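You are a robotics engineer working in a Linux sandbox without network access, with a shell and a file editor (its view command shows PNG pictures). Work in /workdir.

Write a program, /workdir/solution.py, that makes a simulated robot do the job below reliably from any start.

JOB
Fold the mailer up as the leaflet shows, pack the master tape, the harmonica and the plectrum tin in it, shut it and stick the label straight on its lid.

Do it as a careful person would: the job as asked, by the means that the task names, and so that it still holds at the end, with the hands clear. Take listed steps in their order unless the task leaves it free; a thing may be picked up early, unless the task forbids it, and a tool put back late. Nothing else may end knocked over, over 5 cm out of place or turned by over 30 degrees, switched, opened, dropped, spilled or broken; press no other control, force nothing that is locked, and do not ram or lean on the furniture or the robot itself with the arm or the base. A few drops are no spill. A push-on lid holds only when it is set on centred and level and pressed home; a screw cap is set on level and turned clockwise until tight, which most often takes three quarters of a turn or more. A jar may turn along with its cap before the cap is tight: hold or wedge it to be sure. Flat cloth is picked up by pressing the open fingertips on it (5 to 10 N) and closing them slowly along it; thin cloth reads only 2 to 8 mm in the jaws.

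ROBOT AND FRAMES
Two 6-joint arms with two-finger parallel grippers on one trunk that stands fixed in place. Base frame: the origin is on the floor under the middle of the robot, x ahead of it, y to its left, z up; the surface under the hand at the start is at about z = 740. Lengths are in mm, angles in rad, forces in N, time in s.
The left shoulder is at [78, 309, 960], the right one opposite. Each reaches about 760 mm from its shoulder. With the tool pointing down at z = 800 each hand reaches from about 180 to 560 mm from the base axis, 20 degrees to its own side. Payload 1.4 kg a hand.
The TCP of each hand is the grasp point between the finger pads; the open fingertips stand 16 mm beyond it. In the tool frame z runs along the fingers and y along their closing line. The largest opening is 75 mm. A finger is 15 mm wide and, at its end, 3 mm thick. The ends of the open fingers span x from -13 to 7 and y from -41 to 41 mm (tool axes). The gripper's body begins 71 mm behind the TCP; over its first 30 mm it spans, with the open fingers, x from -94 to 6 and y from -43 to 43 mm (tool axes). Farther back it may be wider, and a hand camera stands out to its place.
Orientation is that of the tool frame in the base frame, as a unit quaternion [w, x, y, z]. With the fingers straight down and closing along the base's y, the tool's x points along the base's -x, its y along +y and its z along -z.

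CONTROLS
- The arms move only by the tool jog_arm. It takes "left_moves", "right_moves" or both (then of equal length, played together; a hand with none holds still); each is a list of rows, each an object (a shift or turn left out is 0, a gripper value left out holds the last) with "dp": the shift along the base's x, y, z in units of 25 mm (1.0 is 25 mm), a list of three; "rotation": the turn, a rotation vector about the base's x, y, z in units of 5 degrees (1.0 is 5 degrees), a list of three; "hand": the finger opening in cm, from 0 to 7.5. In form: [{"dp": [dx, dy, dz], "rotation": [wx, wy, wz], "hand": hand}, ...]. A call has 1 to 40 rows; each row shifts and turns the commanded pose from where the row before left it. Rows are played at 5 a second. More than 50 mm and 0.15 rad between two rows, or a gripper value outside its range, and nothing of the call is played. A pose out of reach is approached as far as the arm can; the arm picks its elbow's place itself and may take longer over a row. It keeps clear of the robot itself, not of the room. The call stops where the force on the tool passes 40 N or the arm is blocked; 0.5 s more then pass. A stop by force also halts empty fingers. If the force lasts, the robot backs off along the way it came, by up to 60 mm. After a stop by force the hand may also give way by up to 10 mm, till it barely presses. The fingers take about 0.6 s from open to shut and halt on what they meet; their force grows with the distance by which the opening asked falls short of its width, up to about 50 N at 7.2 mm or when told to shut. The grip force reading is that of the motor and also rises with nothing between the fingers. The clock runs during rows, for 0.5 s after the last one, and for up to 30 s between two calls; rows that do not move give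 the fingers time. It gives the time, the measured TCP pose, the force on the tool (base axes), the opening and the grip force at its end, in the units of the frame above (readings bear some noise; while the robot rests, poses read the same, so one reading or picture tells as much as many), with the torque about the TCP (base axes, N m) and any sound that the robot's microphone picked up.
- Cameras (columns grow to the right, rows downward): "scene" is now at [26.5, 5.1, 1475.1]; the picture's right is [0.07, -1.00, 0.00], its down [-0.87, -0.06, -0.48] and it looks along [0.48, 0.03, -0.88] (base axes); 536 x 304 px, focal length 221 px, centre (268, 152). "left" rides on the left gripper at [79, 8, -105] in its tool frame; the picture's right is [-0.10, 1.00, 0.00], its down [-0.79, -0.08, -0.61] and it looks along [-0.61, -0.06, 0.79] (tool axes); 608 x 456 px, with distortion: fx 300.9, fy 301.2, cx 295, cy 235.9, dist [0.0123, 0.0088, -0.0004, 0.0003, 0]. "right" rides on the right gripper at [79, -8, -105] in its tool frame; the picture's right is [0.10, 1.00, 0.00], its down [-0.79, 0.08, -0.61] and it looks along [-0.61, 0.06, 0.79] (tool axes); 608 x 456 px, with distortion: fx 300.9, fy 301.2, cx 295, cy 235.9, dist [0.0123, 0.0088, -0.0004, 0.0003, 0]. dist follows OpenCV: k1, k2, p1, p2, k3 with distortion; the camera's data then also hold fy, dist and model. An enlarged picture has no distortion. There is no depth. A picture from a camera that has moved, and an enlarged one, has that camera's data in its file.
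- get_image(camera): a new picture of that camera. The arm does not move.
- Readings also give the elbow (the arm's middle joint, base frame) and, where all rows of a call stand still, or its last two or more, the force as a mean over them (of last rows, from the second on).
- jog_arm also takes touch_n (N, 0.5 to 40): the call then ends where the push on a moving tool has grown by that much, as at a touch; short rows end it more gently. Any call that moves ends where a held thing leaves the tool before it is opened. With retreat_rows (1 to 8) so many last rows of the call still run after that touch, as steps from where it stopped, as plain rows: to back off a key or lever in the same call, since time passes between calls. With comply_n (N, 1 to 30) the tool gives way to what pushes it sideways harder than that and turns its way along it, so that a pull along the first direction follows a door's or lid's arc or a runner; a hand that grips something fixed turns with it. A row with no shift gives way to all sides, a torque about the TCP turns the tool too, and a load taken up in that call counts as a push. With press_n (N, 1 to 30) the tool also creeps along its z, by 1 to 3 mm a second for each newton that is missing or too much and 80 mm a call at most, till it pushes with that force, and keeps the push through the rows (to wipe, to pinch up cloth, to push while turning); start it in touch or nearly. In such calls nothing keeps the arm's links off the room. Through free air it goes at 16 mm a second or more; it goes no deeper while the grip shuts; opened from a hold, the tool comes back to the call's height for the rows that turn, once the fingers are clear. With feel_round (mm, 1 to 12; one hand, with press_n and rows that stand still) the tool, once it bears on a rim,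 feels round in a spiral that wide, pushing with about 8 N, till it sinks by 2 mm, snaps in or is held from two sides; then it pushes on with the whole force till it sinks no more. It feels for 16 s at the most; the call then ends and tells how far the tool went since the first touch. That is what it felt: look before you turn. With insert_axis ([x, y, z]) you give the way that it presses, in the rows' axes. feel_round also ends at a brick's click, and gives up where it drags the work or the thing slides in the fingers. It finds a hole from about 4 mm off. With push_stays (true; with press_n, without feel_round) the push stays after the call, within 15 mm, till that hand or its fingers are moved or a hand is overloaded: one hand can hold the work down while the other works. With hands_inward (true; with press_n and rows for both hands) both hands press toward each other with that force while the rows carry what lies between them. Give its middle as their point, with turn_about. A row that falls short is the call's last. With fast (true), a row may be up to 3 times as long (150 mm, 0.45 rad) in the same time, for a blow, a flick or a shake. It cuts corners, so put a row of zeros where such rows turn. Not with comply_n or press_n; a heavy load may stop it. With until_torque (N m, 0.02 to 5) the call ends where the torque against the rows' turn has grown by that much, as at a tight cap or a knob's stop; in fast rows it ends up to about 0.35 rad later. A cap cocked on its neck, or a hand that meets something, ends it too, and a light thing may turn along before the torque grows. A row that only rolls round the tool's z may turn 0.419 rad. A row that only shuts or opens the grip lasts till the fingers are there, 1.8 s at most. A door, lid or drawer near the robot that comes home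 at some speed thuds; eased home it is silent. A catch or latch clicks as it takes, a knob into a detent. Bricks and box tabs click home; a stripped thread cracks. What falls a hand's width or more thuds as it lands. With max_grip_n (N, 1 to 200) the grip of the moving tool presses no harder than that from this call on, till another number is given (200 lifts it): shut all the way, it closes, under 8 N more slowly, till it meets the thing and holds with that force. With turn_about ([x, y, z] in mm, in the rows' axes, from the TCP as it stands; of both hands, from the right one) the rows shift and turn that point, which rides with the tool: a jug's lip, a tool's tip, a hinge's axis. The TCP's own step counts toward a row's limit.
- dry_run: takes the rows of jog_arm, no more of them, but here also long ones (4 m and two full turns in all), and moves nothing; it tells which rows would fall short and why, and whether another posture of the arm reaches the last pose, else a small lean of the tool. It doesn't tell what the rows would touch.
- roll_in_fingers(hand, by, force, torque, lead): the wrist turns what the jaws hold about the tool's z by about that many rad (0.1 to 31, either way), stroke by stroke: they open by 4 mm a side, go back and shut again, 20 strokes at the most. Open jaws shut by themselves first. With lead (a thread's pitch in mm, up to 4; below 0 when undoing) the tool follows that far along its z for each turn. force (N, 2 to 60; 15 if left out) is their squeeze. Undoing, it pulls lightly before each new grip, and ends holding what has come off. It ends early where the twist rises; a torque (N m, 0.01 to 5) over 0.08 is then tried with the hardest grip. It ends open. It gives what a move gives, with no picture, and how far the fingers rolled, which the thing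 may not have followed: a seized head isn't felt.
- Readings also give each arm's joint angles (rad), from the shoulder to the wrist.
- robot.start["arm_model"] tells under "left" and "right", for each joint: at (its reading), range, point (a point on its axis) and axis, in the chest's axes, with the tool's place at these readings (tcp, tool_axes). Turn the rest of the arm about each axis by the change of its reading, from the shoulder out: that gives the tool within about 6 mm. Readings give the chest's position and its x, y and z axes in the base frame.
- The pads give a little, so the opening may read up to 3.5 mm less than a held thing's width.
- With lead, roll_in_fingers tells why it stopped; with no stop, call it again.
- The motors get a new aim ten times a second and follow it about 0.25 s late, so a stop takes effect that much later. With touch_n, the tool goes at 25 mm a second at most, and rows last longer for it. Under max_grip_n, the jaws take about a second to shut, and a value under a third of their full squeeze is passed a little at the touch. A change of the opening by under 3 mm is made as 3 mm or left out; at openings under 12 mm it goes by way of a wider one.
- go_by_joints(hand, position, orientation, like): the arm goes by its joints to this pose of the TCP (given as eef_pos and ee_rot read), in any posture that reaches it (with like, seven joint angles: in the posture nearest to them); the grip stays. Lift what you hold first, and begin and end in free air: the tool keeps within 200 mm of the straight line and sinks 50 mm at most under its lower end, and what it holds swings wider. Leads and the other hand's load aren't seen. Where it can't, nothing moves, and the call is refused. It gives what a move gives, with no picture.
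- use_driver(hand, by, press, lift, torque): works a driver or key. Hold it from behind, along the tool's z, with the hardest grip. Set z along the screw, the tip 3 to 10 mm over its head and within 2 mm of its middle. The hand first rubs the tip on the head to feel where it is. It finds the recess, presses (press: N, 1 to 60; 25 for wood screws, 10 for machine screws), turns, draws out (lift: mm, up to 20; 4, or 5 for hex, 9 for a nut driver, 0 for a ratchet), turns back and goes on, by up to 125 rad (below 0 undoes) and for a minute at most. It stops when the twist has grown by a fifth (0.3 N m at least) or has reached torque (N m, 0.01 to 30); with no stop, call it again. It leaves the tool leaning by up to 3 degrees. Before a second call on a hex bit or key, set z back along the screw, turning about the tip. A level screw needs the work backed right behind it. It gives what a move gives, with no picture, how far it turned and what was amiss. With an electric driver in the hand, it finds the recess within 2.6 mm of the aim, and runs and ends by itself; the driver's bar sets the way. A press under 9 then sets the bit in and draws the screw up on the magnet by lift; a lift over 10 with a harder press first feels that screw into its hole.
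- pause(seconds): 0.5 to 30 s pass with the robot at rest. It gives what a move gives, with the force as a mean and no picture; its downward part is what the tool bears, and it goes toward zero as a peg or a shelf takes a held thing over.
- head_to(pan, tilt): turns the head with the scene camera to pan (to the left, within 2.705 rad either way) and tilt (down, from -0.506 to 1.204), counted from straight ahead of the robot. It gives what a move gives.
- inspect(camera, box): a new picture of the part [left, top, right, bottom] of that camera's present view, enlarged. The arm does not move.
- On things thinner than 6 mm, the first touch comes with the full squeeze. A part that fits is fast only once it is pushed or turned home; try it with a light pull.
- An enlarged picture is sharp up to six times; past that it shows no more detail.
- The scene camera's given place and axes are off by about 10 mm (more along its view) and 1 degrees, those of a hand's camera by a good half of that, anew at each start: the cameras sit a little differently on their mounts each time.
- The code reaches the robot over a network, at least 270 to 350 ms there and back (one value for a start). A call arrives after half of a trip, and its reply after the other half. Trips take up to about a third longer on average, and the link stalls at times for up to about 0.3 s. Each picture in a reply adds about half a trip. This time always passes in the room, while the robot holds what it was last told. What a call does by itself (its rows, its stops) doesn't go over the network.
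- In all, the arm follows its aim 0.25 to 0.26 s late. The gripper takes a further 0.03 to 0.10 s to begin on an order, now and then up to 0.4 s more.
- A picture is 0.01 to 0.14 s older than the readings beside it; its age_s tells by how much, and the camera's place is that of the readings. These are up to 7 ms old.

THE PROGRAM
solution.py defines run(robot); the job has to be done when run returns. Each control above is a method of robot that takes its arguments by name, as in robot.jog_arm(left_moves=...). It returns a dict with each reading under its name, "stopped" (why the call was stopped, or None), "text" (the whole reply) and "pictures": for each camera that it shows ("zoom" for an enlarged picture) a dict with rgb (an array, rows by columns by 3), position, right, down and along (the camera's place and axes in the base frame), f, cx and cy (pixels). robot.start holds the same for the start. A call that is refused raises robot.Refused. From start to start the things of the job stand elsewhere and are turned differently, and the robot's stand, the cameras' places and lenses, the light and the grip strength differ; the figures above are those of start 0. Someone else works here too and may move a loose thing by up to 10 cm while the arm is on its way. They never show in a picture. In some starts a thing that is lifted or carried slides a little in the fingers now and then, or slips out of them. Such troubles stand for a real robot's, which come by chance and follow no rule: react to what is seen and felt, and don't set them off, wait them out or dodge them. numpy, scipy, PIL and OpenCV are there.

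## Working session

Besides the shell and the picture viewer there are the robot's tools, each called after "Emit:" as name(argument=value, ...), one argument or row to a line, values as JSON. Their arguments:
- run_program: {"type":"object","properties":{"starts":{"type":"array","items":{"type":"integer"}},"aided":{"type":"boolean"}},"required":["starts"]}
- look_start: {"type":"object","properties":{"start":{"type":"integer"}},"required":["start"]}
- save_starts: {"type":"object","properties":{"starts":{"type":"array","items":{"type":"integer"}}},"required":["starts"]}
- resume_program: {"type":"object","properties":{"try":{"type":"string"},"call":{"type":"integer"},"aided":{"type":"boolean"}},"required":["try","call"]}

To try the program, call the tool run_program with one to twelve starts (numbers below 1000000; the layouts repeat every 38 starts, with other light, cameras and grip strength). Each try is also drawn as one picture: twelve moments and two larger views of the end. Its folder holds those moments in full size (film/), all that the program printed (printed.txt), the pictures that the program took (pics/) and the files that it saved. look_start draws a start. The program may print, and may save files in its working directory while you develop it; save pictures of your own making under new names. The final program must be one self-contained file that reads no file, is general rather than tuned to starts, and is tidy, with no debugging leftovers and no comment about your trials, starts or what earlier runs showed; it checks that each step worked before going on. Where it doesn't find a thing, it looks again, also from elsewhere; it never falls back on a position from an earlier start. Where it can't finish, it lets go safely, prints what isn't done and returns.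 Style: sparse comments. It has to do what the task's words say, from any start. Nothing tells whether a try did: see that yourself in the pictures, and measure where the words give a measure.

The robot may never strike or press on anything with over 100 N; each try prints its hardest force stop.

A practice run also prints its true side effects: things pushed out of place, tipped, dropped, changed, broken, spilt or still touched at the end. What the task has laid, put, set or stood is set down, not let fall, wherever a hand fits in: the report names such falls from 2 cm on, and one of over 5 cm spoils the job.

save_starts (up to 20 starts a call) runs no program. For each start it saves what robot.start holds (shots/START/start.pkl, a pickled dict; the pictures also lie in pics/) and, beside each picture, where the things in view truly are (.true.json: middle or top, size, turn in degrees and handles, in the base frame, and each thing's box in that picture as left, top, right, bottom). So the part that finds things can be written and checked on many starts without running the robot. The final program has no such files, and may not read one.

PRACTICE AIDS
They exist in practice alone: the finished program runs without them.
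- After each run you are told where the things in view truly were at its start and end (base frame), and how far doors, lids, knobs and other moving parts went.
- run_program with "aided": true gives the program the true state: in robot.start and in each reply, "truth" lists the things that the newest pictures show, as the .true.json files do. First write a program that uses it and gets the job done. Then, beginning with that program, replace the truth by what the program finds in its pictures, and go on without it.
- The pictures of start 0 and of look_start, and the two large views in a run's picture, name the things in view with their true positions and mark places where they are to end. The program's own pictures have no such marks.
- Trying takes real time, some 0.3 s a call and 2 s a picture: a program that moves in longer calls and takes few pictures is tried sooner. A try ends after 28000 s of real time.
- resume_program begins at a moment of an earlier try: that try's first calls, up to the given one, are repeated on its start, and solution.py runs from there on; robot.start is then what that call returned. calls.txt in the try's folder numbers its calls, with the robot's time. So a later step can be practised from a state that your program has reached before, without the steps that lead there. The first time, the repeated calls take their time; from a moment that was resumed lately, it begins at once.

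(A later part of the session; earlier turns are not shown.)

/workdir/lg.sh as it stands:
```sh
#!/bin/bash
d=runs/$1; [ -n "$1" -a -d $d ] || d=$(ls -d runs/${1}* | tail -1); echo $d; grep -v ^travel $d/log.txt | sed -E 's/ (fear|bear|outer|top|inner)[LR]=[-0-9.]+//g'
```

```bash
cd /workdir && ./lg.sh 087_start129 | cut -c1-220 | awk '/tuck|flaps|wing|shut|gauge/ {f=1} f' | tail -150
```

```text
lead [ 4.3  0.2 -6.4] [ 0.6 -0.3  0.2] @423,-61,0,-94 front=90.8 wingL=96.9 lid=57.5 wingR=100.1 tuck=98.2
lead [6.2 0.7 3.8] [ 1.4 -1.  -1.1] @423,-61,0,-94 front=91.0 wingL=96.9 lid=62.6 wingR=100.1 tuck=98.5
lead [5.3 0.5 3.3] [ 1.7 -0.8 -0.8] @423,-61,0,-94 front=91.0 wingL=96.9 lid=62.6 wingR=100.1 tuck=98.5
lead [5.6 0.2 0.9] [ 2.  -0.6 -0.5] @423,-61,0,-94 front=91.1 wingL=96.9 lid=64.1 wingR=100.1 tuck=97.5
lead [ 6.6  1.1 -1.6] [ 2.5 -0.7 -0.7] @423,-61,0,-94 front=91.1 wingL=96.9 lid=65.9 wingR=100.1 tuck=96.3
lead [ 6.1  0.8 -0.8] [ 3.3 -0.9 -1.3] @423,-61,0,-94 front=91.1 wingL=96.9 lid=66.2 wingR=100.1 tuck=96.0
lead [5.7 0.8 0.2] [ 3.5 -1.  -1.6] @423,-61,0,-94 front=91.1 wingL=96.9 lid=67.2 wingR=100.1 tuck=94.9
lead [5.8 0.6 0.2] [ 3.5 -1.  -1.7] @423,-61,0,-94 front=91.1 wingL=96.9 lid=69.3 wingR=100.1 tuck=92.9
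lead [7.4 0.6 2.2] [ 3.5 -0.9 -1.7] @423,-62,0,-94 front=91.1 wingL=96.9 lid=72.2 wingR=100.1 tuck=90.7
lead [7.7 0.9 2.7] [ 3.6 -0.8 -1.6] @423,-62,0,-94 front=91.1 wingL=96.9 lid=72.4 wingR=100.1 tuck=90.7
lead [7.6 1.  2.7] [ 3.7 -0.7 -1.5] @423,-62,0,-94 front=91.1 wingL=96.9 lid=72.4 wingR=100.1 tuck=90.7
lead [7.6 0.8 2.7] [ 3.7 -0.5 -1.3] @424,-62,0,-94 front=91.1 wingL=96.9 lid=73.1 wingR=100.1 tuck=90.2
lead [7.4 0.7 2.9] [ 3.8 -0.4 -1.2] @424,-62,0,-94 front=91.1 wingL=96.9 lid=73.2 wingR=100.1 tuck=90.2
lead [7.  0.5 2.9] [ 3.8 -0.3 -1.1] @424,-62,0,-94 front=91.1 wingL=96.9 lid=73.2 wingR=100.1 tuck=90.2
STOPPED 476 stopped in row 5 (left hand): the held thing left the tool; the commanded pose is now the measured one
[-3.9  7.8 -8.5] @424,-62,0,-94 front=90.7 wingL=96.9 lid=77.1 wingR=100.1 tuck=67.8
[ 1.8  7.7 -9.4] @424,-62,0,-94 front=90.7 wingL=96.9 lid=84.2 wingR=100.1 tuck=67.1
[ 8.6  7.5 -0. ] @424,-62,0,-94 front=90.8 wingL=96.9 lid=85.8 wingR=100.1 tuck=55.4
@424,-62,0,-94 front=91.1 lid=86.5 wingR=100.1 tuck=50.5
@424,-62,0,-94 front=91.0 wingL=96.9 lid=54.0 wingR=100.1 tuck=54.8
locate [403.  -57.5] -93.99 {'lid': 90} moved [ 0.2  2.1 -1.3] 677 1202
locate [403.  -57.2] -94.02 {'lid': 57} moved [-0.1  2.1 -1.3] 914 1190
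locate [401.6 -57.4] -94.01 {'lid': 93} moved [ 0.2  0.7 -1.3] 518 1022
locate [403.  -57.2] -94.02 {'lid': 57} moved [-0.1  2.1 -1.3] 948 1204
locate [403.  -56.9] -93.96 {'lid': 17} moved [-0.5  2.1 -1.2] 631 1177
   truth [424.0, -61.0, 741.0] -95.0 @424,-61,0,-95 front=90.8 lid=53.8 wingR=100.1 tuck=54.8
FAILED the lid did not stay shut ['shut:245'] @424,-61,0,-95 front=90.8 lid=53.8 wingR=100.1 tuck=54.8
locate [403.4 -56.8] -93.72 {'lid': 52, 'tuck': 62} moved [-0.4  0.4  0.3] 627 778
locate [403.  -57.2] -93.78 {'lid': 0, 'tuck': 0} moved [-0.  -0.   0.2] 473 765
locate [403.  -57.2] -93.78 {'lid': 0, 'tuck': 60} moved [-0.  -0.   0.2] 473 813
locate [402.9 -57. ] -93.75 {'lid': 21, 'tuck': 60} moved [-0.3 -0.   0.3] 493 772
locate [403.4 -56.2] -93.75 {'lid': 45, 'tuck': 60} moved [-1.1  0.4  0.3] 656 846
locate [403.4 -56.6] -93.71 {'lid': 75, 'tuck': 103} moved [-0.6  0.3  0.3] 599 749
locate [403.3 -56.8] -93.7 {'lid': 90, 'tuck': 88} moved [-0.5  0.3  0.3] 591 741
   truth [424.0, -61.0, 741.0] -95.0 @424,-61,0,-95 lid=53.8 wingR=100.1 tuck=54.8
gauge {'wingL': 80, 'wingR': 88} @424,-61,0,-95 lid=53.8 wingR=100.1 tuck=54.8
locate [404.1 -50.1] -95.9 {} moved [-6.8  0.3 -2.2] 391 648
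FAILED the right hand missed the front wall ['shut:233', 'wings:219', 'fold_loose_wing:203', 'hold_front:180', 'check_pinch:112'] @453,-3,0,-95 back=90.7 front=90.6 wingL=96.7 lid=52.7 wingR=99.9 tuck=55.1
locate [428.6 -36.9] -95.02 {'lid': 56, 'tuck': 56} moved [-21.5  23.8  -1.3] 414 1165
locate [427.6 -51.1] -94.67 {'lid': 1, 'tuck': 0} moved [-7.3 23.8 -1. ] 188 1225
locate [427.6 -51.1] -94.67 {'lid': 1, 'tuck': 60} moved [-7.3 23.8 -1. ] 188 1242
locate [427.  -51.7] -94.49 {'lid': 37, 'tuck': 60} moved [-6.7 23.2 -0.8] 343 1354
locate [428.6 -36.5] -95.14 {'lid': 56, 'tuck': 56} moved [-21.9  23.8  -1.4] 411 1162
locate [427.1 -50.7] -95.19 {'lid': 56, 'tuck': 101} moved [-7.7 23.3 -1.5] 335 1109
locate [427.5 -51.4] -94.78 {'lid': 89, 'tuck': 88} moved [-7.  23.7 -1.1] 277 1241
locate [433.1   3.3] -94.64 {'lid': 56, 'tuck': 57} moved [ 4.9 -0.3 -4.9] 974 1186
locate [432.9   2. ] -94.64 {'lid': -1, 'tuck': 0} moved [ 6.2 -0.5 -4.9] 650 1238
locate [432.9   2. ] -94.64 {'lid': -1, 'tuck': 60} moved [ 6.2 -0.5 -4.9] 652 1260
locate [433.    1.9] -94.65 {'lid': 19, 'tuck': 60} moved [ 6.3 -0.4 -4.9] 635 1184
locate [433.1   3.3] -94.63 {'lid': 56, 'tuck': 57} moved [ 4.8 -0.3 -4.9] 972 1188
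locate [433.2   3.3] -94.63 {'lid': 56, 'tuck': 104} moved [ 4.9 -0.2 -4.9] 945 1140
locate [432.8   2.6] -94.61 {'lid': 89, 'tuck': 88} moved [ 5.6 -0.6 -4.9] 768 1257
   truth [453.0, -3.0, 741.0] -95.0 @453,-3,0,-95 front=90.6 wingL=96.7 lid=52.6 wingR=99.9 tuck=55.1
gauge {'wingL': 84, 'wingR': 84} @453,-3,0,-95 front=90.6 wingL=96.7 lid=52.6 wingR=99.9 tuck=55.1
place 1 [433.2   3.3] -94.63 room 25
locate [432.8   1.4] -94.64 {} moved [ 1.9 -0.3 -0. ] 700 970
top @453,-3,0,-95 back=90.7 front=90.6 wingL=96.7 lid=52.6 wingR=99.9 tuck=55.1
lead [ 0.3 -0.2  0.2] [0. 0. 0.] @453,-3,0,-95 back=90.7 front=90.6 wingL=96.7 lid=52.6 wingR=99.9 tuck=55.1
lead [ 0.4  0.9 -0.9] [ 0. -0. -0.] @453,-3,0,-95 back=90.7 front=90.6 wingL=96.7 lid=53.7 wingR=99.9 tuck=61.4
lead [ 1.  -0.   0.5] [ 0.1 -0.  -0.1] @453,-3,0,-95 back=90.6 front=90.6 wingL=96.7 lid=55.3 wingR=99.9 tuck=71.8
lead [-1.8 -0.6 -0. ] [ 0.2 -0.  -0.1] @453,-2,0,-95 back=90.0 front=90.6 wingL=96.7 lid=60.3 wingR=99.9 tuck=83.6
lead [ 0.1 -0.1  0.1] [ 0. -0. -0.] @453,-3,0,-95 back=89.1 front=90.6 wingL=96.7 lid=63.5 wingR=99.9 tuck=88.4
lead [1.4 0.1 0.2] [ 0.1 -0.1 -0. ] @453,-3,0,-95 back=89.0 front=90.6 wingL=96.7 lid=65.1 wingR=99.9 tuck=95.2
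lead [ 3.7 -0.8  0.2] [ 0.2 -0.1 -0.1] @453,-3,0,-95 back=88.5 front=91.0 wingL=96.7 lid=70.0 wingR=99.9 tuck=91.3
lead [ 6.8 -1.   4. ] [ 0.6 -0.3 -0.4] @453,-3,0,-95 back=88.5 front=91.1 wingL=96.7 lid=74.2 wingR=99.9 tuck=87.1
lead [ 6.5 -1.   3.8] [ 1.  -0.3 -0.3] @454,-3,0,-95 back=88.5 front=91.1 wingL=96.6 lid=74.3 wingR=99.9 tuck=87.0
lead [ 6.5 -1.   4. ] [ 1.4 -0.3 -0.1] @454,-2,0,-95 back=88.5 front=91.1 wingL=96.6 lid=74.3 wingR=99.9 tuck=87.0
lead [ 7.  -1.4  2.7] [ 1.8 -0.3  0. ] @454,-2,0,-95 back=88.5 front=91.1 wingL=96.6 lid=75.4 wingR=99.9 tuck=85.7
lead [ 7.  -1.2  2.6] [ 2.3 -0.5 -0.1] @454,-2,0,-96 back=88.5 front=91.1 wingL=96.6 lid=75.5 wingR=99.9 tuck=85.7
lead [ 6.8 -1.   2.9] [ 2.8 -0.7 -0.3] @454,-2,0,-96 back=88.5 front=91.1 wingL=96.6 lid=75.6 wingR=99.9 tuck=85.5
lead [ 8.1 -0.8  2.1] [ 3.3 -0.8 -0.3] @454,-3,0,-96 back=88.5 front=91.1 wingL=96.6 lid=76.9 wingR=99.9 tuck=83.7
lead [ 7.8 -0.8  2.3] [ 3.8 -0.9 -0.6] @454,-3,0,-96 back=88.5 front=91.1 wingL=96.6 lid=77.0 wingR=99.9 tuck=83.6
lead [ 7.2 -0.8  2. ] [ 3.8 -1.  -0.7] @454,-3,0,-96 back=88.5 front=91.1 wingL=96.6 lid=77.1 wingR=99.9 tuck=83.5
lead [ 7.9 -1.2  1.6] [ 3.8 -1.  -0.8] @455,-3,0,-96 back=88.5 front=91.1 wingL=96.6 lid=77.8 wingR=99.9 tuck=82.4
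lead [ 7.9 -1.4  2. ] [ 3.7 -1.1 -1. ] @455,-3,0,-96 back=88.5 front=91.1 wingL=96.6 lid=77.9 wingR=99.9 tuck=82.3
lead [ 8.  -1.   2.2] [ 3.7 -1.1 -1.1] @455,-3,0,-96 back=88.5 front=91.1 wingL=96.6 lid=78.0 wingR=99.9 tuck=82.1
lead [ 7.8 -1.5  2.3] [ 3.6 -1.2 -1.2] @455,-3,0,-96 back=88.7 front=91.1 wingL=96.6 lid=78.5 wingR=99.9 tuck=81.4
lead [ 8.2 -1.5  2.6] [ 3.6 -1.2 -1.3] @455,-3,0,-96 back=88.8 front=91.1 wingL=96.6 lid=78.7 wingR=99.9 tuck=81.3
lead [ 8.1 -1.5  2.8] [ 3.6 -1.2 -1.3] @455,-3,0,-96 back=88.9 front=91.1 wingL=96.6 lid=78.8 wingR=99.9 tuck=81.3
lead [ 8.7 -1.6  4.4] [ 3.6 -1.2 -1.3] @455,-3,0,-96 back=89.5 front=91.1 wingL=96.6 lid=79.2 wingR=99.9 tuck=81.2
lead [ 8.8 -1.5  4.9] [ 3.6 -1.2 -1.2] @456,-3,0,-96 back=89.6 front=91.1 wingL=96.6 lid=79.3 wingR=99.9 tuck=81.2
lead [ 8.8 -1.2  4.7] [ 3.7 -1.2 -1. ] @456,-3,0,-96 back=89.7 front=91.1 wingL=96.6 lid=79.4 wingR=99.9 tuck=81.2
lead [ 8.6 -0.8  3.6] [ 3.8 -1.1 -0.8] @456,-3,0,-96 back=89.7 front=91.1 wingL=96.6 lid=79.4 wingR=99.9 tuck=81.2
lead [ 8.1 -1.   4.1] [ 3.8 -1.  -0.8] @456,-3,0,-96 back=89.7 front=91.1 wingL=96.6 lid=79.4 wingR=99.9 tuck=81.2
lead [ 7.6 -1.3  4.4] [ 3.8 -1.  -0.8] @456,-3,0,-96 back=89.7 front=91.1 wingL=96.6 lid=79.4 wingR=99.9 tuck=81.2
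lead [ 6.9 -1.7  3.8] [ 3.8 -1.  -0.6] @456,-3,0,-96 back=89.7 front=91.1 wingL=96.6 lid=79.4 wingR=99.9 tuck=81.2
lead [ 6.9 -1.6  4. ] [ 3.8 -1.  -0.6] @457,-3,0,-97 back=89.8 front=91.1 wingL=96.6 lid=79.4 wingR=99.8 tuck=81.2
lead [ 6.6 -1.6  4. ] [ 3.8 -1.  -0.6] @457,-3,0,-97 back=89.8 front=91.1 wingL=96.6 lid=79.4 wingR=99.8 tuck=81.2
[-3.3  5.7 -9.6] @457,-3,0,-97 back=90.8 front=90.9 wingL=96.6 lid=78.6 wingR=99.8 tuck=67.8
[-1.5  6.2 -8.9] @457,-3,0,-97 back=91.1 front=90.8 wingL=96.6 lid=84.6 wingR=99.8 tuck=65.7
[5.2 5.6 0.3] @457,-3,0,-97 back=91.1 front=91.0 wingL=96.6 lid=86.0 wingR=99.8 tuck=55.5
@457,-3,0,-97 back=91.1 front=91.1 wingL=96.6 lid=86.5 wingR=99.8 tuck=50.2
@457,-3,0,-97 back=91.1 front=91.0 wingL=96.6 lid=54.3 wingR=99.8 tuck=54.8
locate [436.1   0.7] -96.4 {'lid': 90} moved [ 2.3  3.  -1.8] 679 1213
locate [436.1   1.7] -96.4 {'lid': 58} moved [ 1.3  3.  -1.8] 902 1148
locate [434.7   0.7] -96.44 {'lid': 89} moved [ 2.5  1.6 -1.8] 535 1106
locate [436.1   1.8] -96.4 {'lid': 58} moved [ 1.2  3.  -1.8] 920 1166
locate [436.3   0.8] -96.4 {'lid': 17} moved [ 2.2  3.2 -1.8] 592 1183
   truth [457.0, -3.0, 741.0] -97.0 @457,-3,0,-97 front=90.8 wingL=96.6 lid=54.3 wingR=99.8 tuck=54.8
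FAILED the lid did not stay shut ['shut:245'] @457,-3,0,-97 front=90.8 wingL=96.6 lid=54.3 wingR=99.8 tuck=54.8
locate [436.5   1.5] -96.29 {'lid': 54, 'tuck': 62} moved [0.3 0.4 0.1] 714 876
locate [435.8   0.8] -96.37 {'lid': 0, 'tuck': 0} moved [ 1.  -0.2  0. ] 498 826
locate [435.8   0.8] -96.37 {'lid': 0, 'tuck': 60} moved [ 1.  -0.2  0. ] 498 865
locate [435.9   0.6] -96.37 {'lid': 20, 'tuck': 60} moved [ 1.2 -0.1  0. ] 492 816
locate [436.4   1.5] -96.3 {'lid': 46, 'tuck': 60} moved [0.3 0.3 0.1] 631 878
locate [436.4   1. ] -96.28 {'lid': 70, 'tuck': 103} moved [0.7 0.4 0.1] 634 799
locate [436.4   1. ] -96.27 {'lid': 90, 'tuck': 88} moved [0.7 0.4 0.1] 627 793
   truth [457.0, -3.0, 741.0] -97.0 @457,-3,0,-97 wingL=96.6 wingR=99.8
gauge {'wingL': 88, 'wingR': 80} @457,-3,0,-97 wingL=96.6 wingR=99.8
locate [437.   -2.7] -95.48 {} moved [4.1 1.  0.8] 498 748
front pinch 1.7 @470,-53,1,-95 back=90.2 front=91.0 wingL=96.4 lid=52.8 wingR=99.6 tuck=68.0
wing [ 52.4 -47.   26. ] [18.  -4.  21.6] [  0.6 -17.1  -0.7] @487,-34,0,-83 front=90.2 wingL=96.4 lid=61.4 wingR=99.8 tuck=52.1
wing @474,-60,7,-97 front=90.2 wingL=96.4 lid=61.4 wingR=99.8 tuck=29.4
locate [429.    0.8] -95.24 {'lid': 67} moved [ 1.5 -7.4  1. ] 78 1215
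locate [370.6 113.7] -74.12 {'lid': 56} moved [9.7 7.  2.2] 754 1048
   truth [393.0, 109.0, 741.0] -75.0 @393,109,0,-75 back=90.6 front=89.3 wingL=96.2 lid=53.2 wingR=99.7 tuck=51.9
gauge {'wingR': 80} @393,109,0,-75 back=90.6 front=89.3 wingL=96.2 lid=53.2 wingR=99.7 tuck=51.9
FAILED the right wing did not stay folded ['shut:233', 'wings:222', 'check_wing:187'] @393,109,0,-75 back=90.6 front=89.3 wingL=96.2 lid=53.2 wingR=99.7 tuck=51.9
locate [370.4 112.7] -74.12 {'lid': 56, 'tuck': 55} moved [ 0.8 -0.5 -0. ] 895 1098
locate [370.3 112.7] -74.08 {'lid': -1, 'tuck': 0} moved [ 0.9 -0.6  0. ] 542 1115
locate [370.3 112.7] -74.08 {'lid': -1, 'tuck': 60} moved [ 0.9 -0.6  0. ] 542 1171
locate [370.2 112.8] -74.16 {'lid': 35, 'tuck': 60} moved [ 0.7 -0.7 -0. ] 799 1315
locate [370.3 112.8] -74.12 {'lid': 56, 'tuck': 52} moved [ 0.8 -0.6  0. ] 888 1100
locate [370.4 112.9] -74.11 {'lid': 56, 'tuck': 104} moved [ 0.7 -0.5  0. ] 859 1027
locate [370.3 112.6] -74.15 {'lid': 88, 'tuck': 88} moved [ 1.  -0.6 -0. ] 740 1135
   truth [393.0, 109.0, 741.0] -75.0 @393,109,0,-75 back=90.6 front=89.3 wingL=96.2 lid=53.2 wingR=99.7 tuck=51.9
gauge {'wingL': 84, 'wingR': 80} @393,109,0,-75 back=90.6 front=89.3 wingL=96.2 lid=53.2 wingR=99.7 tuck=51.9
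locate [373.1 109.6] -73.66 {} moved [3.9 1.7 0.4] 649 834
front pinch 1.7 @428,60,2,-73 back=90.8 front=90.1 wingL=97.0 lid=55.1 wingR=99.6 tuck=55.4
STOPPED 630 stopped in row 24 (left hand): the force on the tool passed its limit at 40 N (the readings are from after the stop); the commanded pose is now the measured one
FAILED stopped in row 24 (left hand): the force on the tool passed its limit at 40 N (the readings are from after the stop); the commanded pose is now the measured one ['shut:233', 'wings:219', 'fold_loose_wing:204', 'fo
locate [397.8  98.8] -72.15 {'lid': 47, 'tuck': 104} moved [21.  22.6  2. ] 312 778
locate [397.  101.8] -72.17 {'lid': 2, 'tuck': 0} moved [18.  22.5  1.9] 162 762
locate [396.7 102.7] -72.18 {'lid': 0, 'tuck': 60} moved [17.  22.5  1.9] 158 813
locate [393.4 112.9] -72.35 {'lid': 36, 'tuck': 60} moved [ 6.3 22.1  1.8] 389 935
locate [395.4 106.7] -72.37 {'lid': 36, 'tuck': 60} moved [12.8 22.4  1.7] 415 942
locate [396.9 101.9] -72.17 {'lid': 70, 'tuck': 103} moved [17.8 22.5  1.9] 293 742
locate [395.5 106.2] -72.2 {'lid': 90, 'tuck': 86} moved [13.3 22.4  1.9] 305 774
locate [407.   70.1] -72.05 {'lid': 56, 'tuck': 104} moved [-1.7  2.2  2.1] 704 815
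locate [406.5  71.1] -72.08 {'lid': -4, 'tuck': -1} moved [-2.8  2.   2. ] 473 797
locate [406.5  71.2] -72.06 {'lid': 1, 'tuck': 60} moved [-2.9  2.   2. ] 475 834
locate [406.9  71. ] -72.29 {'lid': 36, 'tuck': 60} moved [-2.6  2.3  1.8] 770 942
locate [407.  71.] -72.12 {'lid': 48, 'tuck': 60} moved [-2.6  2.4  2. ] 644 782
locate [406.9  70. ] -72.06 {'lid': 59, 'tuck': 103} moved [-1.7  2.1  2. ] 698 811
locate [406.9  70. ] -72.07 {'lid': 91, 'tuck': 85} moved [-1.6  2.1  2. ] 666 788
   truth [429.0, 67.0, 741.0] -73.0 @429,67,0,-73 front=89.2 wingL=96.9 lid=54.1 tuck=48.8
gauge {'wingL': 80, 'wingR': 84} @429,67,0,-73 front=89.2 wingL=96.9 lid=54.1 tuck=48.8
locate [407.4  75.9] -73.14 {} moved [-5.4  2.2 -1.1] 618 728
FAILED the right hand missed the front wall ['shut:233', 'wings:219', 'fold_loose_wing:203', 'hold_front:180', 'check_pinch:112'] @436,116,0,-73 back=91.0 front=91.0 wingL=96.6 lid=51.2 wingR=107.7 tuck=50.3
GAVE UP
```

```bash
cd /workdir && ./lg.sh 087_start129 | cut -c1-200 | grep -n -E "lid pinch|^tuck|^wing|gauge|FAILED|^top|STOPPED|front pinch" | head -40; ./lg.sh 087_start129 | cut -c1-170 | awk '/^top/ {f=1} f' | head -75
```

```text
91:front pinch 2.5 @449,-28,1,-92 back=67.8 front=87.2 lid=-0.3
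186:lid pinch 2.1 @426,-62,1,-93 back=89.5 front=89.4 wingL=1.2 lid=1.1 tuck=-0.9
197:tuck @429,-63,1,-93 back=90.0 wingL=1.0 lid=2.1 tuck=106.5
198:tuck @429,-62,1,-93 back=90.0 front=89.5 wingL=1.0 lid=1.6 tuck=61.0
199:wing [7.1 1.3 3.6] [ 0.3 -2.4  1.5] [-3.1 -1.2  1.7] @427,-65,0,-92 wingL=0.6 lid=1.0 wingR=171.7 tuck=61.0
200:wing @427,-65,0,-92 back=90.1 wingL=0.5 lid=1.0 wingR=100.4 tuck=61.0
204:gauge {'wingR': 100} @427,-65,0,-92 front=89.5 lid=0.8 wingR=100.4 tuck=60.9
208:front pinch 2.5 @425,-65,1,-93 back=90.1 front=89.2 wingR=100.4
209:wing [ 6.9 -4.  11.3] [-2.1 -0.6 -0.8] [-3.2  1.7  1.9] @425,-65,1,-93 front=88.8 wingL=165.9 lid=-7.2 tuck=60.8
210:wing @424,-65,0,-93 back=89.0 front=88.8 wingL=97.2 lid=-7.2 wingR=100.4 tuck=60.8
213:gauge {'wingL': 100} @424,-65,0,-93 front=88.9 lid=-1.3 wingR=100.4 tuck=60.8
218:top @424,-65,0,-93 back=89.2 front=89.2 lid=-1.2 wingR=100.4 tuck=60.8
233:STOPPED 428 stopped in row 3 (left hand): the held thing left the tool; the commanded pose is now the measured one
237:FAILED injected ['shut:241', 'shut_mailer:228', 'shut_lid:116', 'g:31', 'give_up:113'] @424,-65,0,-93 front=89.5 wingL=97.0 lid=64.8 wingR=100.3 tuck=110.9
246:gauge {'wingL': 100, 'wingR': 100} @422,-61,0,-93 front=89.4 lid=36.0 wingR=100.2 tuck=68.0
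249:top @422,-61,0,-93 back=90.9 front=89.4 lid=35.9 wingR=100.2 tuck=68.0
273:STOPPED 476 stopped in row 5 (left hand): the held thing left the tool; the commanded pose is now the measured one
285:FAILED the lid did not stay shut ['shut:245'] @424,-61,0,-95 front=90.8 lid=53.8 wingR=100.1 tuck=54.8
294:gauge {'wingL': 80, 'wingR': 88} @424,-61,0,-95 lid=53.8 wingR=100.1 tuck=54.8
296:FAILED the right hand missed the front wall ['shut:233', 'wings:219', 'fold_loose_wing:203', 'hold_front:180', 'check_pinch:112'] @453,-3,0,-95 back=90.7 front=90.6 wingL=96.7 lid=52.7 wingR=99.9 tuck
312:gauge {'wingL': 84, 'wingR': 84} @453,-3,0,-95 front=90.6 wingL=96.7 lid=52.6 wingR=99.9 tuck=55.1
315:top @453,-3,0,-95 back=90.7 front=90.6 wingL=96.7 lid=52.6 wingR=99.9 tuck=55.1
358:FAILED the lid did not stay shut ['shut:245'] @457,-3,0,-97 front=90.8 wingL=96.6 lid=54.3 wingR=99.8 tuck=54.8
367:gauge {'wingL': 88, 'wingR': 80} @457,-3,0,-97 wingL=96.6 wingR=99.8
369:front pinch 1.7 @470,-53,1,-95 back=90.2 front=91.0 wingL=96.4 lid=52.8 wingR=99.6 tuck=68.0
370:wing [ 52.4 -47.   26. ] [18.  -4.  21.6] [  0.6 -17.1  -0.7] @487,-34,0,-83 front=90.2 wingL=96.4 lid=61.4 wingR=99.8 tuck=52.1
371:wing @474,-60,7,-97 front=90.2 wingL=96.4 lid=61.4 wingR=99.8 tuck=29.4
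375:gauge {'wingR': 80} @393,109,0,-75 back=90.6 front=89.3 wingL=96.2 lid=53.2 wingR=99.7 tuck=51.9
376:FAILED the right wing did not stay folded ['shut:233', 'wings:222', 'check_wing:187'] @393,109,0,-75 back=90.6 front=89.3 wingL=96.2 lid=53.2 wingR=99.7 tuck=51.9
385:gauge {'wingL': 84, 'wingR': 80} @393,109,0,-75 back=90.6 front=89.3 wingL=96.2 lid=53.2 wingR=99.7 tuck=51.9
387:front pinch 1.7 @428,60,2,-73 back=90.8 front=90.1 wingL=97.0 lid=55.1 wingR=99.6 tuck=55.4
388:STOPPED 630 stopped in row 24 (left hand): the force on the tool passed its limit at 40 N (the readings are from after the stop); the commanded pose is now the measured one
389:FAILED stopped in row 24 (left hand): the force on the tool passed its limit at 40 N (the readings are from after the stop); the commanded pose is now the measured one ['shut:233', 'wings:219', 'fold_
405:gauge {'wingL': 80, 'wingR': 84} @429,67,0,-73 front=89.2 wingL=96.9 lid=54.1 tuck=48.8
407:FAILED the right hand missed the front wall ['shut:233', 'wings:219', 'fold_loose_wing:203', 'hold_front:180', 'check_pinch:112'] @436,116,0,-73 back=91.0 front=91.0 wingL=96.6 lid=51.2 wingR=107.7 tu
top @424,-65,0,-93 back=89.2 front=89.2 lid=-1.2 wingR=100.4 tuck=60.8
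lead [ 1.2  1.5 -0.2] [0. 0. 0.] @424,-65,0,-93 back=89.4 front=89.4 lid=-1.2 wingR=100.3 tuck=60.8
lead [-0.3  1.1 -1.3] [ 0.1  0.1 -0. ] @424,-65,0,-93 back=89.4 front=89.5 wingL=97.1 lid=-1.1 wingR=100.3 tuck=60.9
lead [-0.6  0.5  0.1] [ 0.1  0.2 -0.1] @424,-65,0,-93 front=89.5 wingL=97.1 lid=4.4 wingR=100.3 tuck=67.4
lead [0.1 0.7 1.4] [ 0.   0.3 -0. ] @424,-65,0,-93 front=89.5 wingL=97.1 lid=7.8 wingR=100.3 tuck=82.6
lead [-2.1  0.7 -0.6] [-0.   0.4  0.2] @424,-65,0,-93 front=89.5 wingL=97.1 lid=5.7 wingR=100.3 tuck=91.3
lead [-0.1  0.3 -1.9] [-0.2  0.5  0.2] @424,-65,0,-93 front=89.5 wingL=97.1 lid=6.2 wingR=100.3 tuck=96.1
lead [ 2.2 -2.7  6. ] [-0.2  0.4 -0. ] @424,-65,0,-93 front=89.5 wingL=97.1 lid=8.8 wingR=100.3 tuck=113.0
lead [ 1.1 -2.   4.7] [-0.1  0.4  0.5] @424,-65,0,-93 front=89.5 wingL=97.1 lid=8.3 wingR=100.3 tuck=112.5
lead [-0.8 -2.2 -2.3] [-0.1  0.4  1. ] @424,-65,0,-93 front=89.5 wingL=97.1 lid=13.2 wingR=100.3 tuck=109.6
lead [-2.5 -0.6 -4.3] [-0.1  0.   0.6] @424,-65,0,-93 front=89.5 wingL=97.1 lid=19.7 wingR=100.3 tuck=111.7
lead [-1.1  0.8 -3.5] [-0.1 -0.2  0.1] @424,-65,0,-93 front=89.5 wingL=97.1 lid=29.1 wingR=100.3 tuck=113.5
lead [-1.5  1.1 -4.6] [-0.1 -0.4 -0.3] @424,-65,0,-93 wingL=97.1 lid=35.0 wingR=100.3 tuck=114.4
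lead [-0.9  2.1 -5.6] [-0.  -0.5 -0.8] @424,-65,0,-93 wingL=97.1 lid=42.0 wingR=100.3 tuck=114.4
lead [-0.6  1.3 -3.2] [ 0.2 -0.7 -1.4] @424,-65,0,-93 front=89.5 wingL=97.1 lid=43.2 wingR=100.3 tuck=114.4
STOPPED 428 stopped in row 3 (left hand): the held thing left the tool; the commanded pose is now the measured one
lead [0.9 1.4 1.6] [ 0.3 -0.8 -1.8] @424,-65,0,-93 front=89.5 wingL=97.0 lid=55.6 wingR=100.3 tuck=113.1
lead [0.6 1.  0. ] [ 0.2 -0.5 -1.4] @424,-65,0,-93 front=89.5 wingL=97.0 lid=61.3 wingR=100.3 tuck=111.9
lead [ 1.4  1.4 -1.6] [ 0.2 -0.3 -1.4] @424,-65,0,-93 front=89.5 wingL=97.0 lid=64.8 wingR=100.3 tuck=110.9
FAILED injected ['shut:241', 'shut_mailer:228', 'shut_lid:116', 'g:31', 'give_up:113'] @424,-65,0,-93 front=89.5 wingL=97.0 lid=64.8 wingR=100.3 tuck=110.9
locate [401.3 -57.2] -92.67 {'lid': 1, 'tuck': 63} moved [-3.8 -2.5 -0.5] 676 1324
locate [401.3 -57.2] -92.66 {'lid': 1, 'tuck': 0} moved [-3.8 -2.5 -0.5] 679 1293
locate [401.3 -57.2] -92.66 {'lid': 1, 'tuck': 60} moved [-3.8 -2.5 -0.5] 679 1324
locate [400.9 -57.3] -92.71 {'lid': 39, 'tuck': 69} moved [-3.7 -2.9 -0.5] 952 1235
locate [400.9 -57.2] -92.71 {'lid': 39, 'tuck': 69} moved [-3.7 -2.9 -0.5] 957 1233
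locate [401.4 -57.2] -92.67 {'lid': 71, 'tuck': 103} moved [-3.8 -2.4 -0.5] 688 1124
locate [401.4 -57.2] -92.66 {'lid': 89, 'tuck': 88} moved [-3.8 -2.4 -0.5] 723 1191
   truth [422.0, -61.0, 741.0] -93.0 @422,-61,0,-93 front=89.4 lid=36.0 wingR=100.2 tuck=68.0
gauge {'wingL': 100, 'wingR': 100} @422,-61,0,-93 front=89.4 lid=36.0 wingR=100.2 tuck=68.0
place 1 [400.9 -57.2] -92.71 room 25
locate [402.1 -58.1] -92.5 {} moved [0.8 1.3 0.2] 734 1064
top @422,-61,0,-93 back=90.9 front=89.4 lid=35.9 wingR=100.2 tuck=68.0
lead [ 0.  -0.6  0.2] [0. 0. 0.] @422,-61,0,-93 back=90.8 front=89.5 wingL=96.9 lid=35.9 wingR=100.1 tuck=68.0
lead [ 0.1 -1.8  0.6] [ 0.  -0.1 -0. ] @422,-61,0,-93 front=89.5 wingL=96.9 lid=35.9 wingR=100.1 tuck=68.0
lead [ 0.7 -0.3  1.1] [ 0.1 -0.3 -0.1] @422,-61,0,-93 front=89.5 wingL=96.9 lid=38.2 wingR=100.1 tuck=74.6
lead [-0.6 -0.5 -0.4] [ 0.1 -0.3 -0. ] @422,-61,0,-93 front=89.5 wingL=96.9 lid=39.1 wingR=100.1 tuck=87.3
lead [-3.2 -0.3 -2. ] [ 0.1 -0.4 -0.1] @422,-61,0,-93 front=89.5 wingL=96.9 lid=39.4 wingR=100.1 tuck=96.9
lead [-1.6  0.5 -0.8] [-0.1 -0.5 -0.2] @422,-61,0,-93 front=89.5 wingL=96.9 lid=41.4 wingR=100.1 tuck=103.2
lead [ 3.6 -0.3  4.2] [-0.2 -0.4 -0.2] @422,-61,0,-93 front=89.5 wingL=96.9 lid=51.2 wingR=100.1 tuck=101.1
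lead [ 4.7 -1.   1.9] [-0.1 -0.2  0.2] @422,-61,0,-93 front=89.5 wingL=96.9 lid=54.0 wingR=100.1 tuck=99.2
lead [ 5.3 -0.7  2.6] [ 0.3 -0.3  0.2] @422,-61,0,-93 front=89.5 wingL=96.9 lid=58.3 wingR=100.1 tuck=99.0
lead [ 4.3  0.2 -6.4] [ 0.6 -0.3  0.2] @423,-61,0,-94 front=90.8 wingL=96.9 lid=57.5 wingR=100.1 tuck=98.2
lead [6.2 0.7 3.8] [ 1.4 -1.  -1.1] @423,-61,0,-94 front=91.0 wingL=96.9 lid=62.6 wingR=100.1 tuck=98.5
lead [5.3 0.5 3.3] [ 1.7 -0.8 -0.8] @423,-61,0,-94 front=91.0 wingL=96.9 lid=62.6 wingR=100.1 tuck=98.5
lead [5.6 0.2 0.9] [ 2.  -0.6 -0.5] @423,-61,0,-94 front=91.1 wingL=96.9 lid=64.1 wingR=100.1 tuck=97.5
lead [ 6.6  1.1 -1.6] [ 2.5 -0.7 -0.7] @423,-61,0,-94 front=91.1 wingL=96.9 lid=65.9 wingR=100.1 tuck=96.3
lead [ 6.1  0.8 -0.8] [ 3.3 -0.9 -1.3] @423,-61,0,-94 front=91.1 wingL=96.9 lid=66.2 wingR=100.1 tuck=96.0
lead [5.7 0.8 0.2] [ 3.5 -1.  -1.6] @423,-61,0,-94 front=91.1 wingL=96.9 lid=67.2 wingR=100.1 tuck=94.9
lead [5.8 0.6 0.2] [ 3.5 -1.  -1.7] @423,-61,0,-94 front=91.1 wingL=96.9 lid=69.3 wingR=100.1 tuck=92.9
lead [7.4 0.6 2.2] [ 3.5 -0.9 -1.7] @423,-62,0,-94 front=91.1 wingL=96.9 lid=72.2 wingR=100.1 tuck=90.7
lead [7.7 0.9 2.7] [ 3.6 -0.8 -1.6] @423,-62,0,-94 front=91.1 wingL=96.9 lid=72.4 wingR=100.1 tuck=90.7
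lead [7.6 1.  2.7] [ 3.7 -0.7 -1.5] @423,-62,0,-94 front=91.1 wingL=96.9 lid=72.4 wingR=100.1 tuck=90.7
lead [7.6 0.8 2.7] [ 3.7 -0.5 -1.3] @424,-62,0,-94 front=91.1 wingL=96.9 lid=73.1 wingR=100.1 tuck=90.2
lead [7.4 0.7 2.9] [ 3.8 -0.4 -1.2] @424,-62,0,-94 front=91.1 wingL=96.9 lid=73.2 wingR=100.1 tuck=90.2
lead [7.  0.5 2.9] [ 3.8 -0.3 -1.1] @424,-62,0,-94 front=91.1 wingL=96.9 lid=73.2 wingR=100.1 tuck=90.2
STOPPED 476 stopped in row 5 (left hand): the held thing left the tool; the commanded pose is now the measured one
[-3.9  7.8 -8.5] @424,-62,0,-94 front=90.7 wingL=96.9 lid=77.1 wingR=100.1 tuck=67.8
[ 1.8  7.7 -9.4] @424,-62,0,-94 front=90.7 wingL=96.9 lid=84.2 wingR=100.1 tuck=67.1
[ 8.6  7.5 -0. ] @424,-62,0,-94 front=90.8 wingL=96.9 lid=85.8 wingR=100.1 tuck=55.4
@424,-62,0,-94 front=91.1 lid=86.5 wingR=100.1 tuck=50.5
@424,-62,0,-94 front=91.0 wingL=96.9 lid=54.0 wingR=100.1 tuck=54.8
locate [403.  -57.5] -93.99 {'lid': 90} moved [ 0.2  2.1 -1.3] 677 1202
locate [403.  -57.2] -94.02 {'lid': 57} moved [-0.1  2.1 -1.3] 914 1190
locate [401.6 -57.4] -94.01 {'lid': 93} moved [ 0.2  0.7 -1.3] 518 1022
locate [403.  -57.2] -94.02 {'lid': 57} moved [-0.1  2.1 -1.3] 948 1204
locate [403.  -56.9] -93.96 {'lid': 17} moved [-0.5  2.1 -1.2] 631 1177
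   truth [424.0, -61.0, 741.0] -95.0 @424,-61,0,-95 front=90.8 lid=53.8 wingR=100.1 tuck=54.8
FAILED the lid did not stay shut ['shut:245'] @424,-61,0,-95 front=90.8 lid=53.8 wingR=100.1 tuck=54.8
locate [403.4 -56.8] -93.72 {'lid': 52, 'tuck': 62} moved [-0.4  0.4  0.3] 627 778
locate [403.  -57.2] -93.78 {'lid': 0, 'tuck': 0} moved [-0.  -0.   0.2] 473 765
locate [403.  -57.2] -93.78 {'lid': 0, 'tuck': 60} moved [-0.  -0.   0.2] 473 813
locate [402.9 -57. ] -93.75 {'lid': 21, 'tuck': 60} moved [-0.3 -0.   0.3] 493 772
locate [403.4 -56.2] -93.75 {'lid': 45, 'tuck': 60} moved [-1.1  0.4  0.3] 656 846
locate [403.4 -56.6] -93.71 {'lid': 75, 'tuck': 103} moved [-0.6  0.3  0.3] 599 749
locate [403.3 -56.8] -93.7 {'lid': 90, 'tuck': 88} moved [-0.5  0.3  0.3] 591 741
```

```bash
cd /workdir && for s in 126 127 128 130 131 132 133 134 135 136 137; do echo "== $s $(grep FAULT runs/087_start$s/log.txt)"; ./lg.sh 087_start$s | cut -c1-190 | grep -E "^wing \[|gauge|FAILED|STOPPED" | sed -E 's/back=[-0-9.]+ //; s/front=[-0-9.]+ //'; done
```

```text
== 126 FAULT 8 abort at 81
STOPPED 185 stopped in row 23 (right hand): the held thing left the tool; the commanded pose is now the measured one
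wing [4.7 0.3 5.3] [-1.1  0.1  1.4] [-2.8 -1.2  1.2] @400,-55,1,-92 wingL=0.8 lid=-0.3 wingR=172.0 tuck=57.8
gauge {'wingR': 100} @401,-55,0,-92 wingL=0.6 wingR=101.0 tuck=57.8
wing [ 5.1 -0.9  7.4] [-2.6 -1.8 -1.8] [-2.8  1.4  1.7] @396,-54,0,-93 wingL=168.0 lid=-6.9 tuck=57.7
gauge {'wingL': 100} @396,-54,0,-93 lid=-1.3 wingR=100.9 tuck=57.7
FAILED injected ['shut:241', 'shut_mailer:228', 'shut_lid:119', 'g:31', 'give_up:113'] @397,-54,0,-93 wingL=98.3 lid=83.9 wingR=100.8 tuck=95.4
== 127 FAULT 3 new -10
STOPPED 262 stopped in row 4 (right hand): the held thing left the tool; the commanded pose is now the measured one
== 128 FAULT 4 new +8
wing [7.1 3.2 6.8] [ 0.9 -2.1  2.8] [-3.6 -1.2  1.6] @424,-20,0,-93 wingL=1.1 lid=1.5 wingR=172.0 tuck=59.2
gauge {'wingR': 100} @424,-20,0,-93 wingL=0.9 wingR=101.1
wing [ 6.6 -1.6  9.5] [1.3 1.4 0.6] [-2.7  1.4  1.4] @422,-20,0,-93 wingL=171.4 lid=-5.9 tuck=59.1
gauge {'wingL': 100} @422,-20,0,-93 wingL=101.4 wingR=100.9
== 130 FAULT 11 short right
wing [-3.   5.1  3.8] [-2.1 -2.6 -0.4] [-3.1 -1.8  1.1] @408,-84,0,-92 wingL=0.8 lid=1.4 wingR=133.1 tuck=61.6
gauge {'wingR': 80} @408,-84,0,-92 lid=0.9 wingR=76.7 tuck=61.6
FAILED the right wing did not stay folded ['right_flaps:213', 'check_wing:187'] @408,-84,0,-92 lid=0.9 wingR=76.7 tuck=61.6
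gauge {'wingL': 4, 'wingR': 80} @408,-84,0,-92 lid=0.9 wingR=76.7 tuck=61.6
wing [4.4 3.4 5.2] [-1.  -1.2  0. ] [-3.7 -1.1  1.3] @410,-91,1,-91 wingL=-0.2 lid=2.8 wingR=172.0 tuck=61.3
gauge {'wingR': 100} @410,-90,0,-91 lid=1.3 wingR=100.9 tuck=61.3
wing [ 9.3 -1.9 11.6] [-1.5  0.6  0.5] [-3.2  1.9  1.7] @405,-90,0,-92 wingL=163.8 lid=-7.6 tuck=61.3
gauge {'wingL': 100} @405,-90,0,-92 lid=-1.3 wingR=100.8 tuck=61.3
== 131 FAULT 10 abort laying
wing [5.8 1.5 7.1] [ 1.  -2.6  1.6] [-2.9 -1.   1.6] @401,-62,0,-92 wingL=1.1 lid=0.8 wingR=168.9 tuck=58.3
gauge {'wingR': 100} @401,-62,0,-92 lid=0.6 wingR=98.8 tuck=58.3
wing [ 8.7 -1.2 10.2] [-0.9 -0.2 -0. ] [-2.4  1.5  1.6] @397,-61,0,-92 wingL=169.2 lid=-7.5 tuck=58.2
gauge {'wingL': 100} @397,-61,0,-92 lid=-1.3 wingR=98.7 tuck=58.2
FAILED injected ['stick_label:259', 'lay_label:75', 'g:31', 'give_up:113'] @397,-60,0,-92 wingL=99.6 lid=91.3 wingR=98.6 tuck=88.3
== 132 FAULT 2 new -10
STOPPED 192 stopped in row 4 (right hand): the held thing left the tool; the commanded pose is now the measured one
wing [3.5 3.2 5.3] [-2.1 -1.3  0.4] [-4.1 -1.   1.4] @426,-50,1,-92 wingR=172.0 tuck=59.1
gauge {'wingR': 100} @426,-50,0,-92 wingL=-0.6 wingR=101.2 tuck=59.1
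wing [8.1 0.7 7.7] [-1.5 -0.1 -0.2] [-3.3  2.2  1.6] @424,-51,0,-93 wingL=152.4 lid=-9.5 tuck=59.0
gauge {'wingL': 100} @423,-50,0,-93 wingR=101.1 tuck=59.0
== 133 FAULT 5 short unchecked
STOPPED 238 stopped in row 4 (right hand): the held thing left the tool; the commanded pose is now the measured one
wing [ 6.3  2.7 10. ] [-0.  -0.9  1.2] [-2.5 -1.3  1.9] @392,-51,0,-98 wingL=1.0 lid=1.2 wingR=169.7 tuck=60.4
gauge {'wingR': 100} @391,-50,0,-98 lid=1.0 wingR=99.4 tuck=60.4
wing [-1.5 -4.4  6.3] [4.5 2.  3.4] [-2.   2.2  1.1] @388,-49,1,-98 wingL=119.2 lid=-1.5 wingR=99.4 tuck=60.3
FAILED the left hand was held off its way ['shut:241', 'shut_mailer:228', 'shut_lid:116', 'lead:191'] @389,-46,1,-99 wingL=66.3 lid=19.6 wingR=99.2 tuck=114.5
gauge {'wingL': 72, 'wingR': 100} @391,-41,0,-99 lid=8.4 wingR=99.1 tuck=67.5
wing [ 5.2 -2.8 11.9] [2.4 1.4 1.5] [-2.9  1.4  1.4] @389,-33,1,-100 wingL=172.0 lid=1.0 tuck=68.3
gauge {'wingL': 100} @389,-35,0,-98 lid=5.7 wingR=98.9 tuck=68.3
FAILED the hand that held the mailer has slipped ['shut:241', 'shut_mailer:228', 'shut_lid:116', 'lead:187', 'move:64', 'play:33', 'play:104', 'give_up:113'] @392,-28,0,-99 wingL=
gauge {'wingL': 100, 'wingR': 100} @392,-28,0,-99 lid=7.8 wingR=98.8 tuck=68.4
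== 134 FAULT 0 old -10
wing [5.1 3.9 5.7] [ 0.9 -2.7  4.1] [-3.4 -0.7  1.4] @397,-38,0,-93 wingL=0.8 lid=1.5 wingR=172.0 tuck=58.1
gauge {'wingR': 100} @397,-38,0,-93 wingL=-1.3 lid=-1.2 wingR=101.0 tuck=58.0
wing [7.4 0.8 7.8] [-1.  -0.3 -1.3] [-3.5  2.9  2.1] @394,-39,0,-94 wingL=142.0 lid=-10.3 tuck=57.9
gauge {'wingL': 92} @394,-39,0,-94 wingL=82.8 lid=-1.0 wingR=100.9 tuck=57.9
== 135 FAULT 6 short unchecked
STOPPED 278 stopped in row 6 (right hand): the held thing left the tool; the commanded pose is now the measured one
FAILED stopped in row 6 (right hand): the held thing left the tool; the commanded pose is now the measured one ['pack_thing:159', 'pick:92', 'move:64', 'play:33', 'play:100', 'give_up:113'] 
wing [3.6 2.8 4.7] [-4.5 -1.9  2.1] [-3.4 -0.7  1.4] @420,-74,1,-91 wingL=0.3 lid=-0.6 wingR=172.0 tuck=58.6
gauge {'wingR': 100} @421,-74,0,-92 lid=-0.4 wingR=101.0 tuck=58.6
wing [-2.  -4.   3.8] [-0.9  0.4 -0.1] [-2.6  2.6  1.2] @418,-74,0,-92 wingL=117.7 lid=-1.4 wingR=100.9 tuck=58.4
FAILED the left hand was held off its way ['shut:241', 'shut_mailer:228', 'shut_lid:116', 'lead:191'] @418,-74,1,-93 wingL=67.9 lid=19.5 wingR=100.8 tuck=114.4
gauge {'wingL': 68, 'wingR': 100} @417,-69,0,-93 lid=8.6 wingR=100.7 tuck=67.7
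wing [ 6.4 -3.9 13.3] [-3.4  0.  -1. ] [-3.1  1.8  1.5] @412,-70,0,-94 wingL=170.1 tuck=67.9
gauge {'wingL': 100} @412,-70,0,-94 lid=4.4 wingR=100.6 tuck=67.9
== 136 FAULT 1 old -10
wing [6.2 2.6 4.1] [ 1.3 -1.6  2.8] [-3.7 -1.1  1.7] @414,-33,0,-91 wingL=0.4 lid=1.2 wingR=172.0 tuck=58.6
gauge {'wingR': 100} @414,-33,0,-91 wingR=101.2 tuck=58.6
wing [ 6.9 -1.5  7.6] [-0.2 -0.5 -2.8] [-3.2  2.3  1.9] @412,-33,0,-91 wingL=148.5 lid=-9.3 tuck=58.5
gauge {'wingL': 100} @412,-33,0,-91 wingL=90.0 wingR=101.1 tuck=58.5
== 137 FAULT 9 abort label grip
wing [1.7 2.5 2.5] [-1.7 -2.3  1.6] [-3.5 -1.   1.8] @420,-64,0,-93 wingL=1.0 lid=1.6 wingR=172.0 tuck=59.9
gauge {'wingR': 100} @420,-64,0,-92 lid=1.0 wingR=101.1 tuck=59.9
wing [ 5.4 -0.8  9. ] [-2.1 -0.1 -0.6] [-2.8  1.6  1.6] @415,-63,0,-93 wingL=163.6 lid=-7.2 tuck=59.8
gauge {'wingL': 100} @415,-64,0,-93 lid=-0.9 wingR=101.0 tuck=59.7
STOPPED 431 stopped in row 5 (left hand): the held thing left the tool; the commanded pose is now the measured one
FAILED injected ['stick_label:256', 'take_label:38', 'g:31', 'give_up:113'] @415,-63,0,-94 wingR=100.7
```

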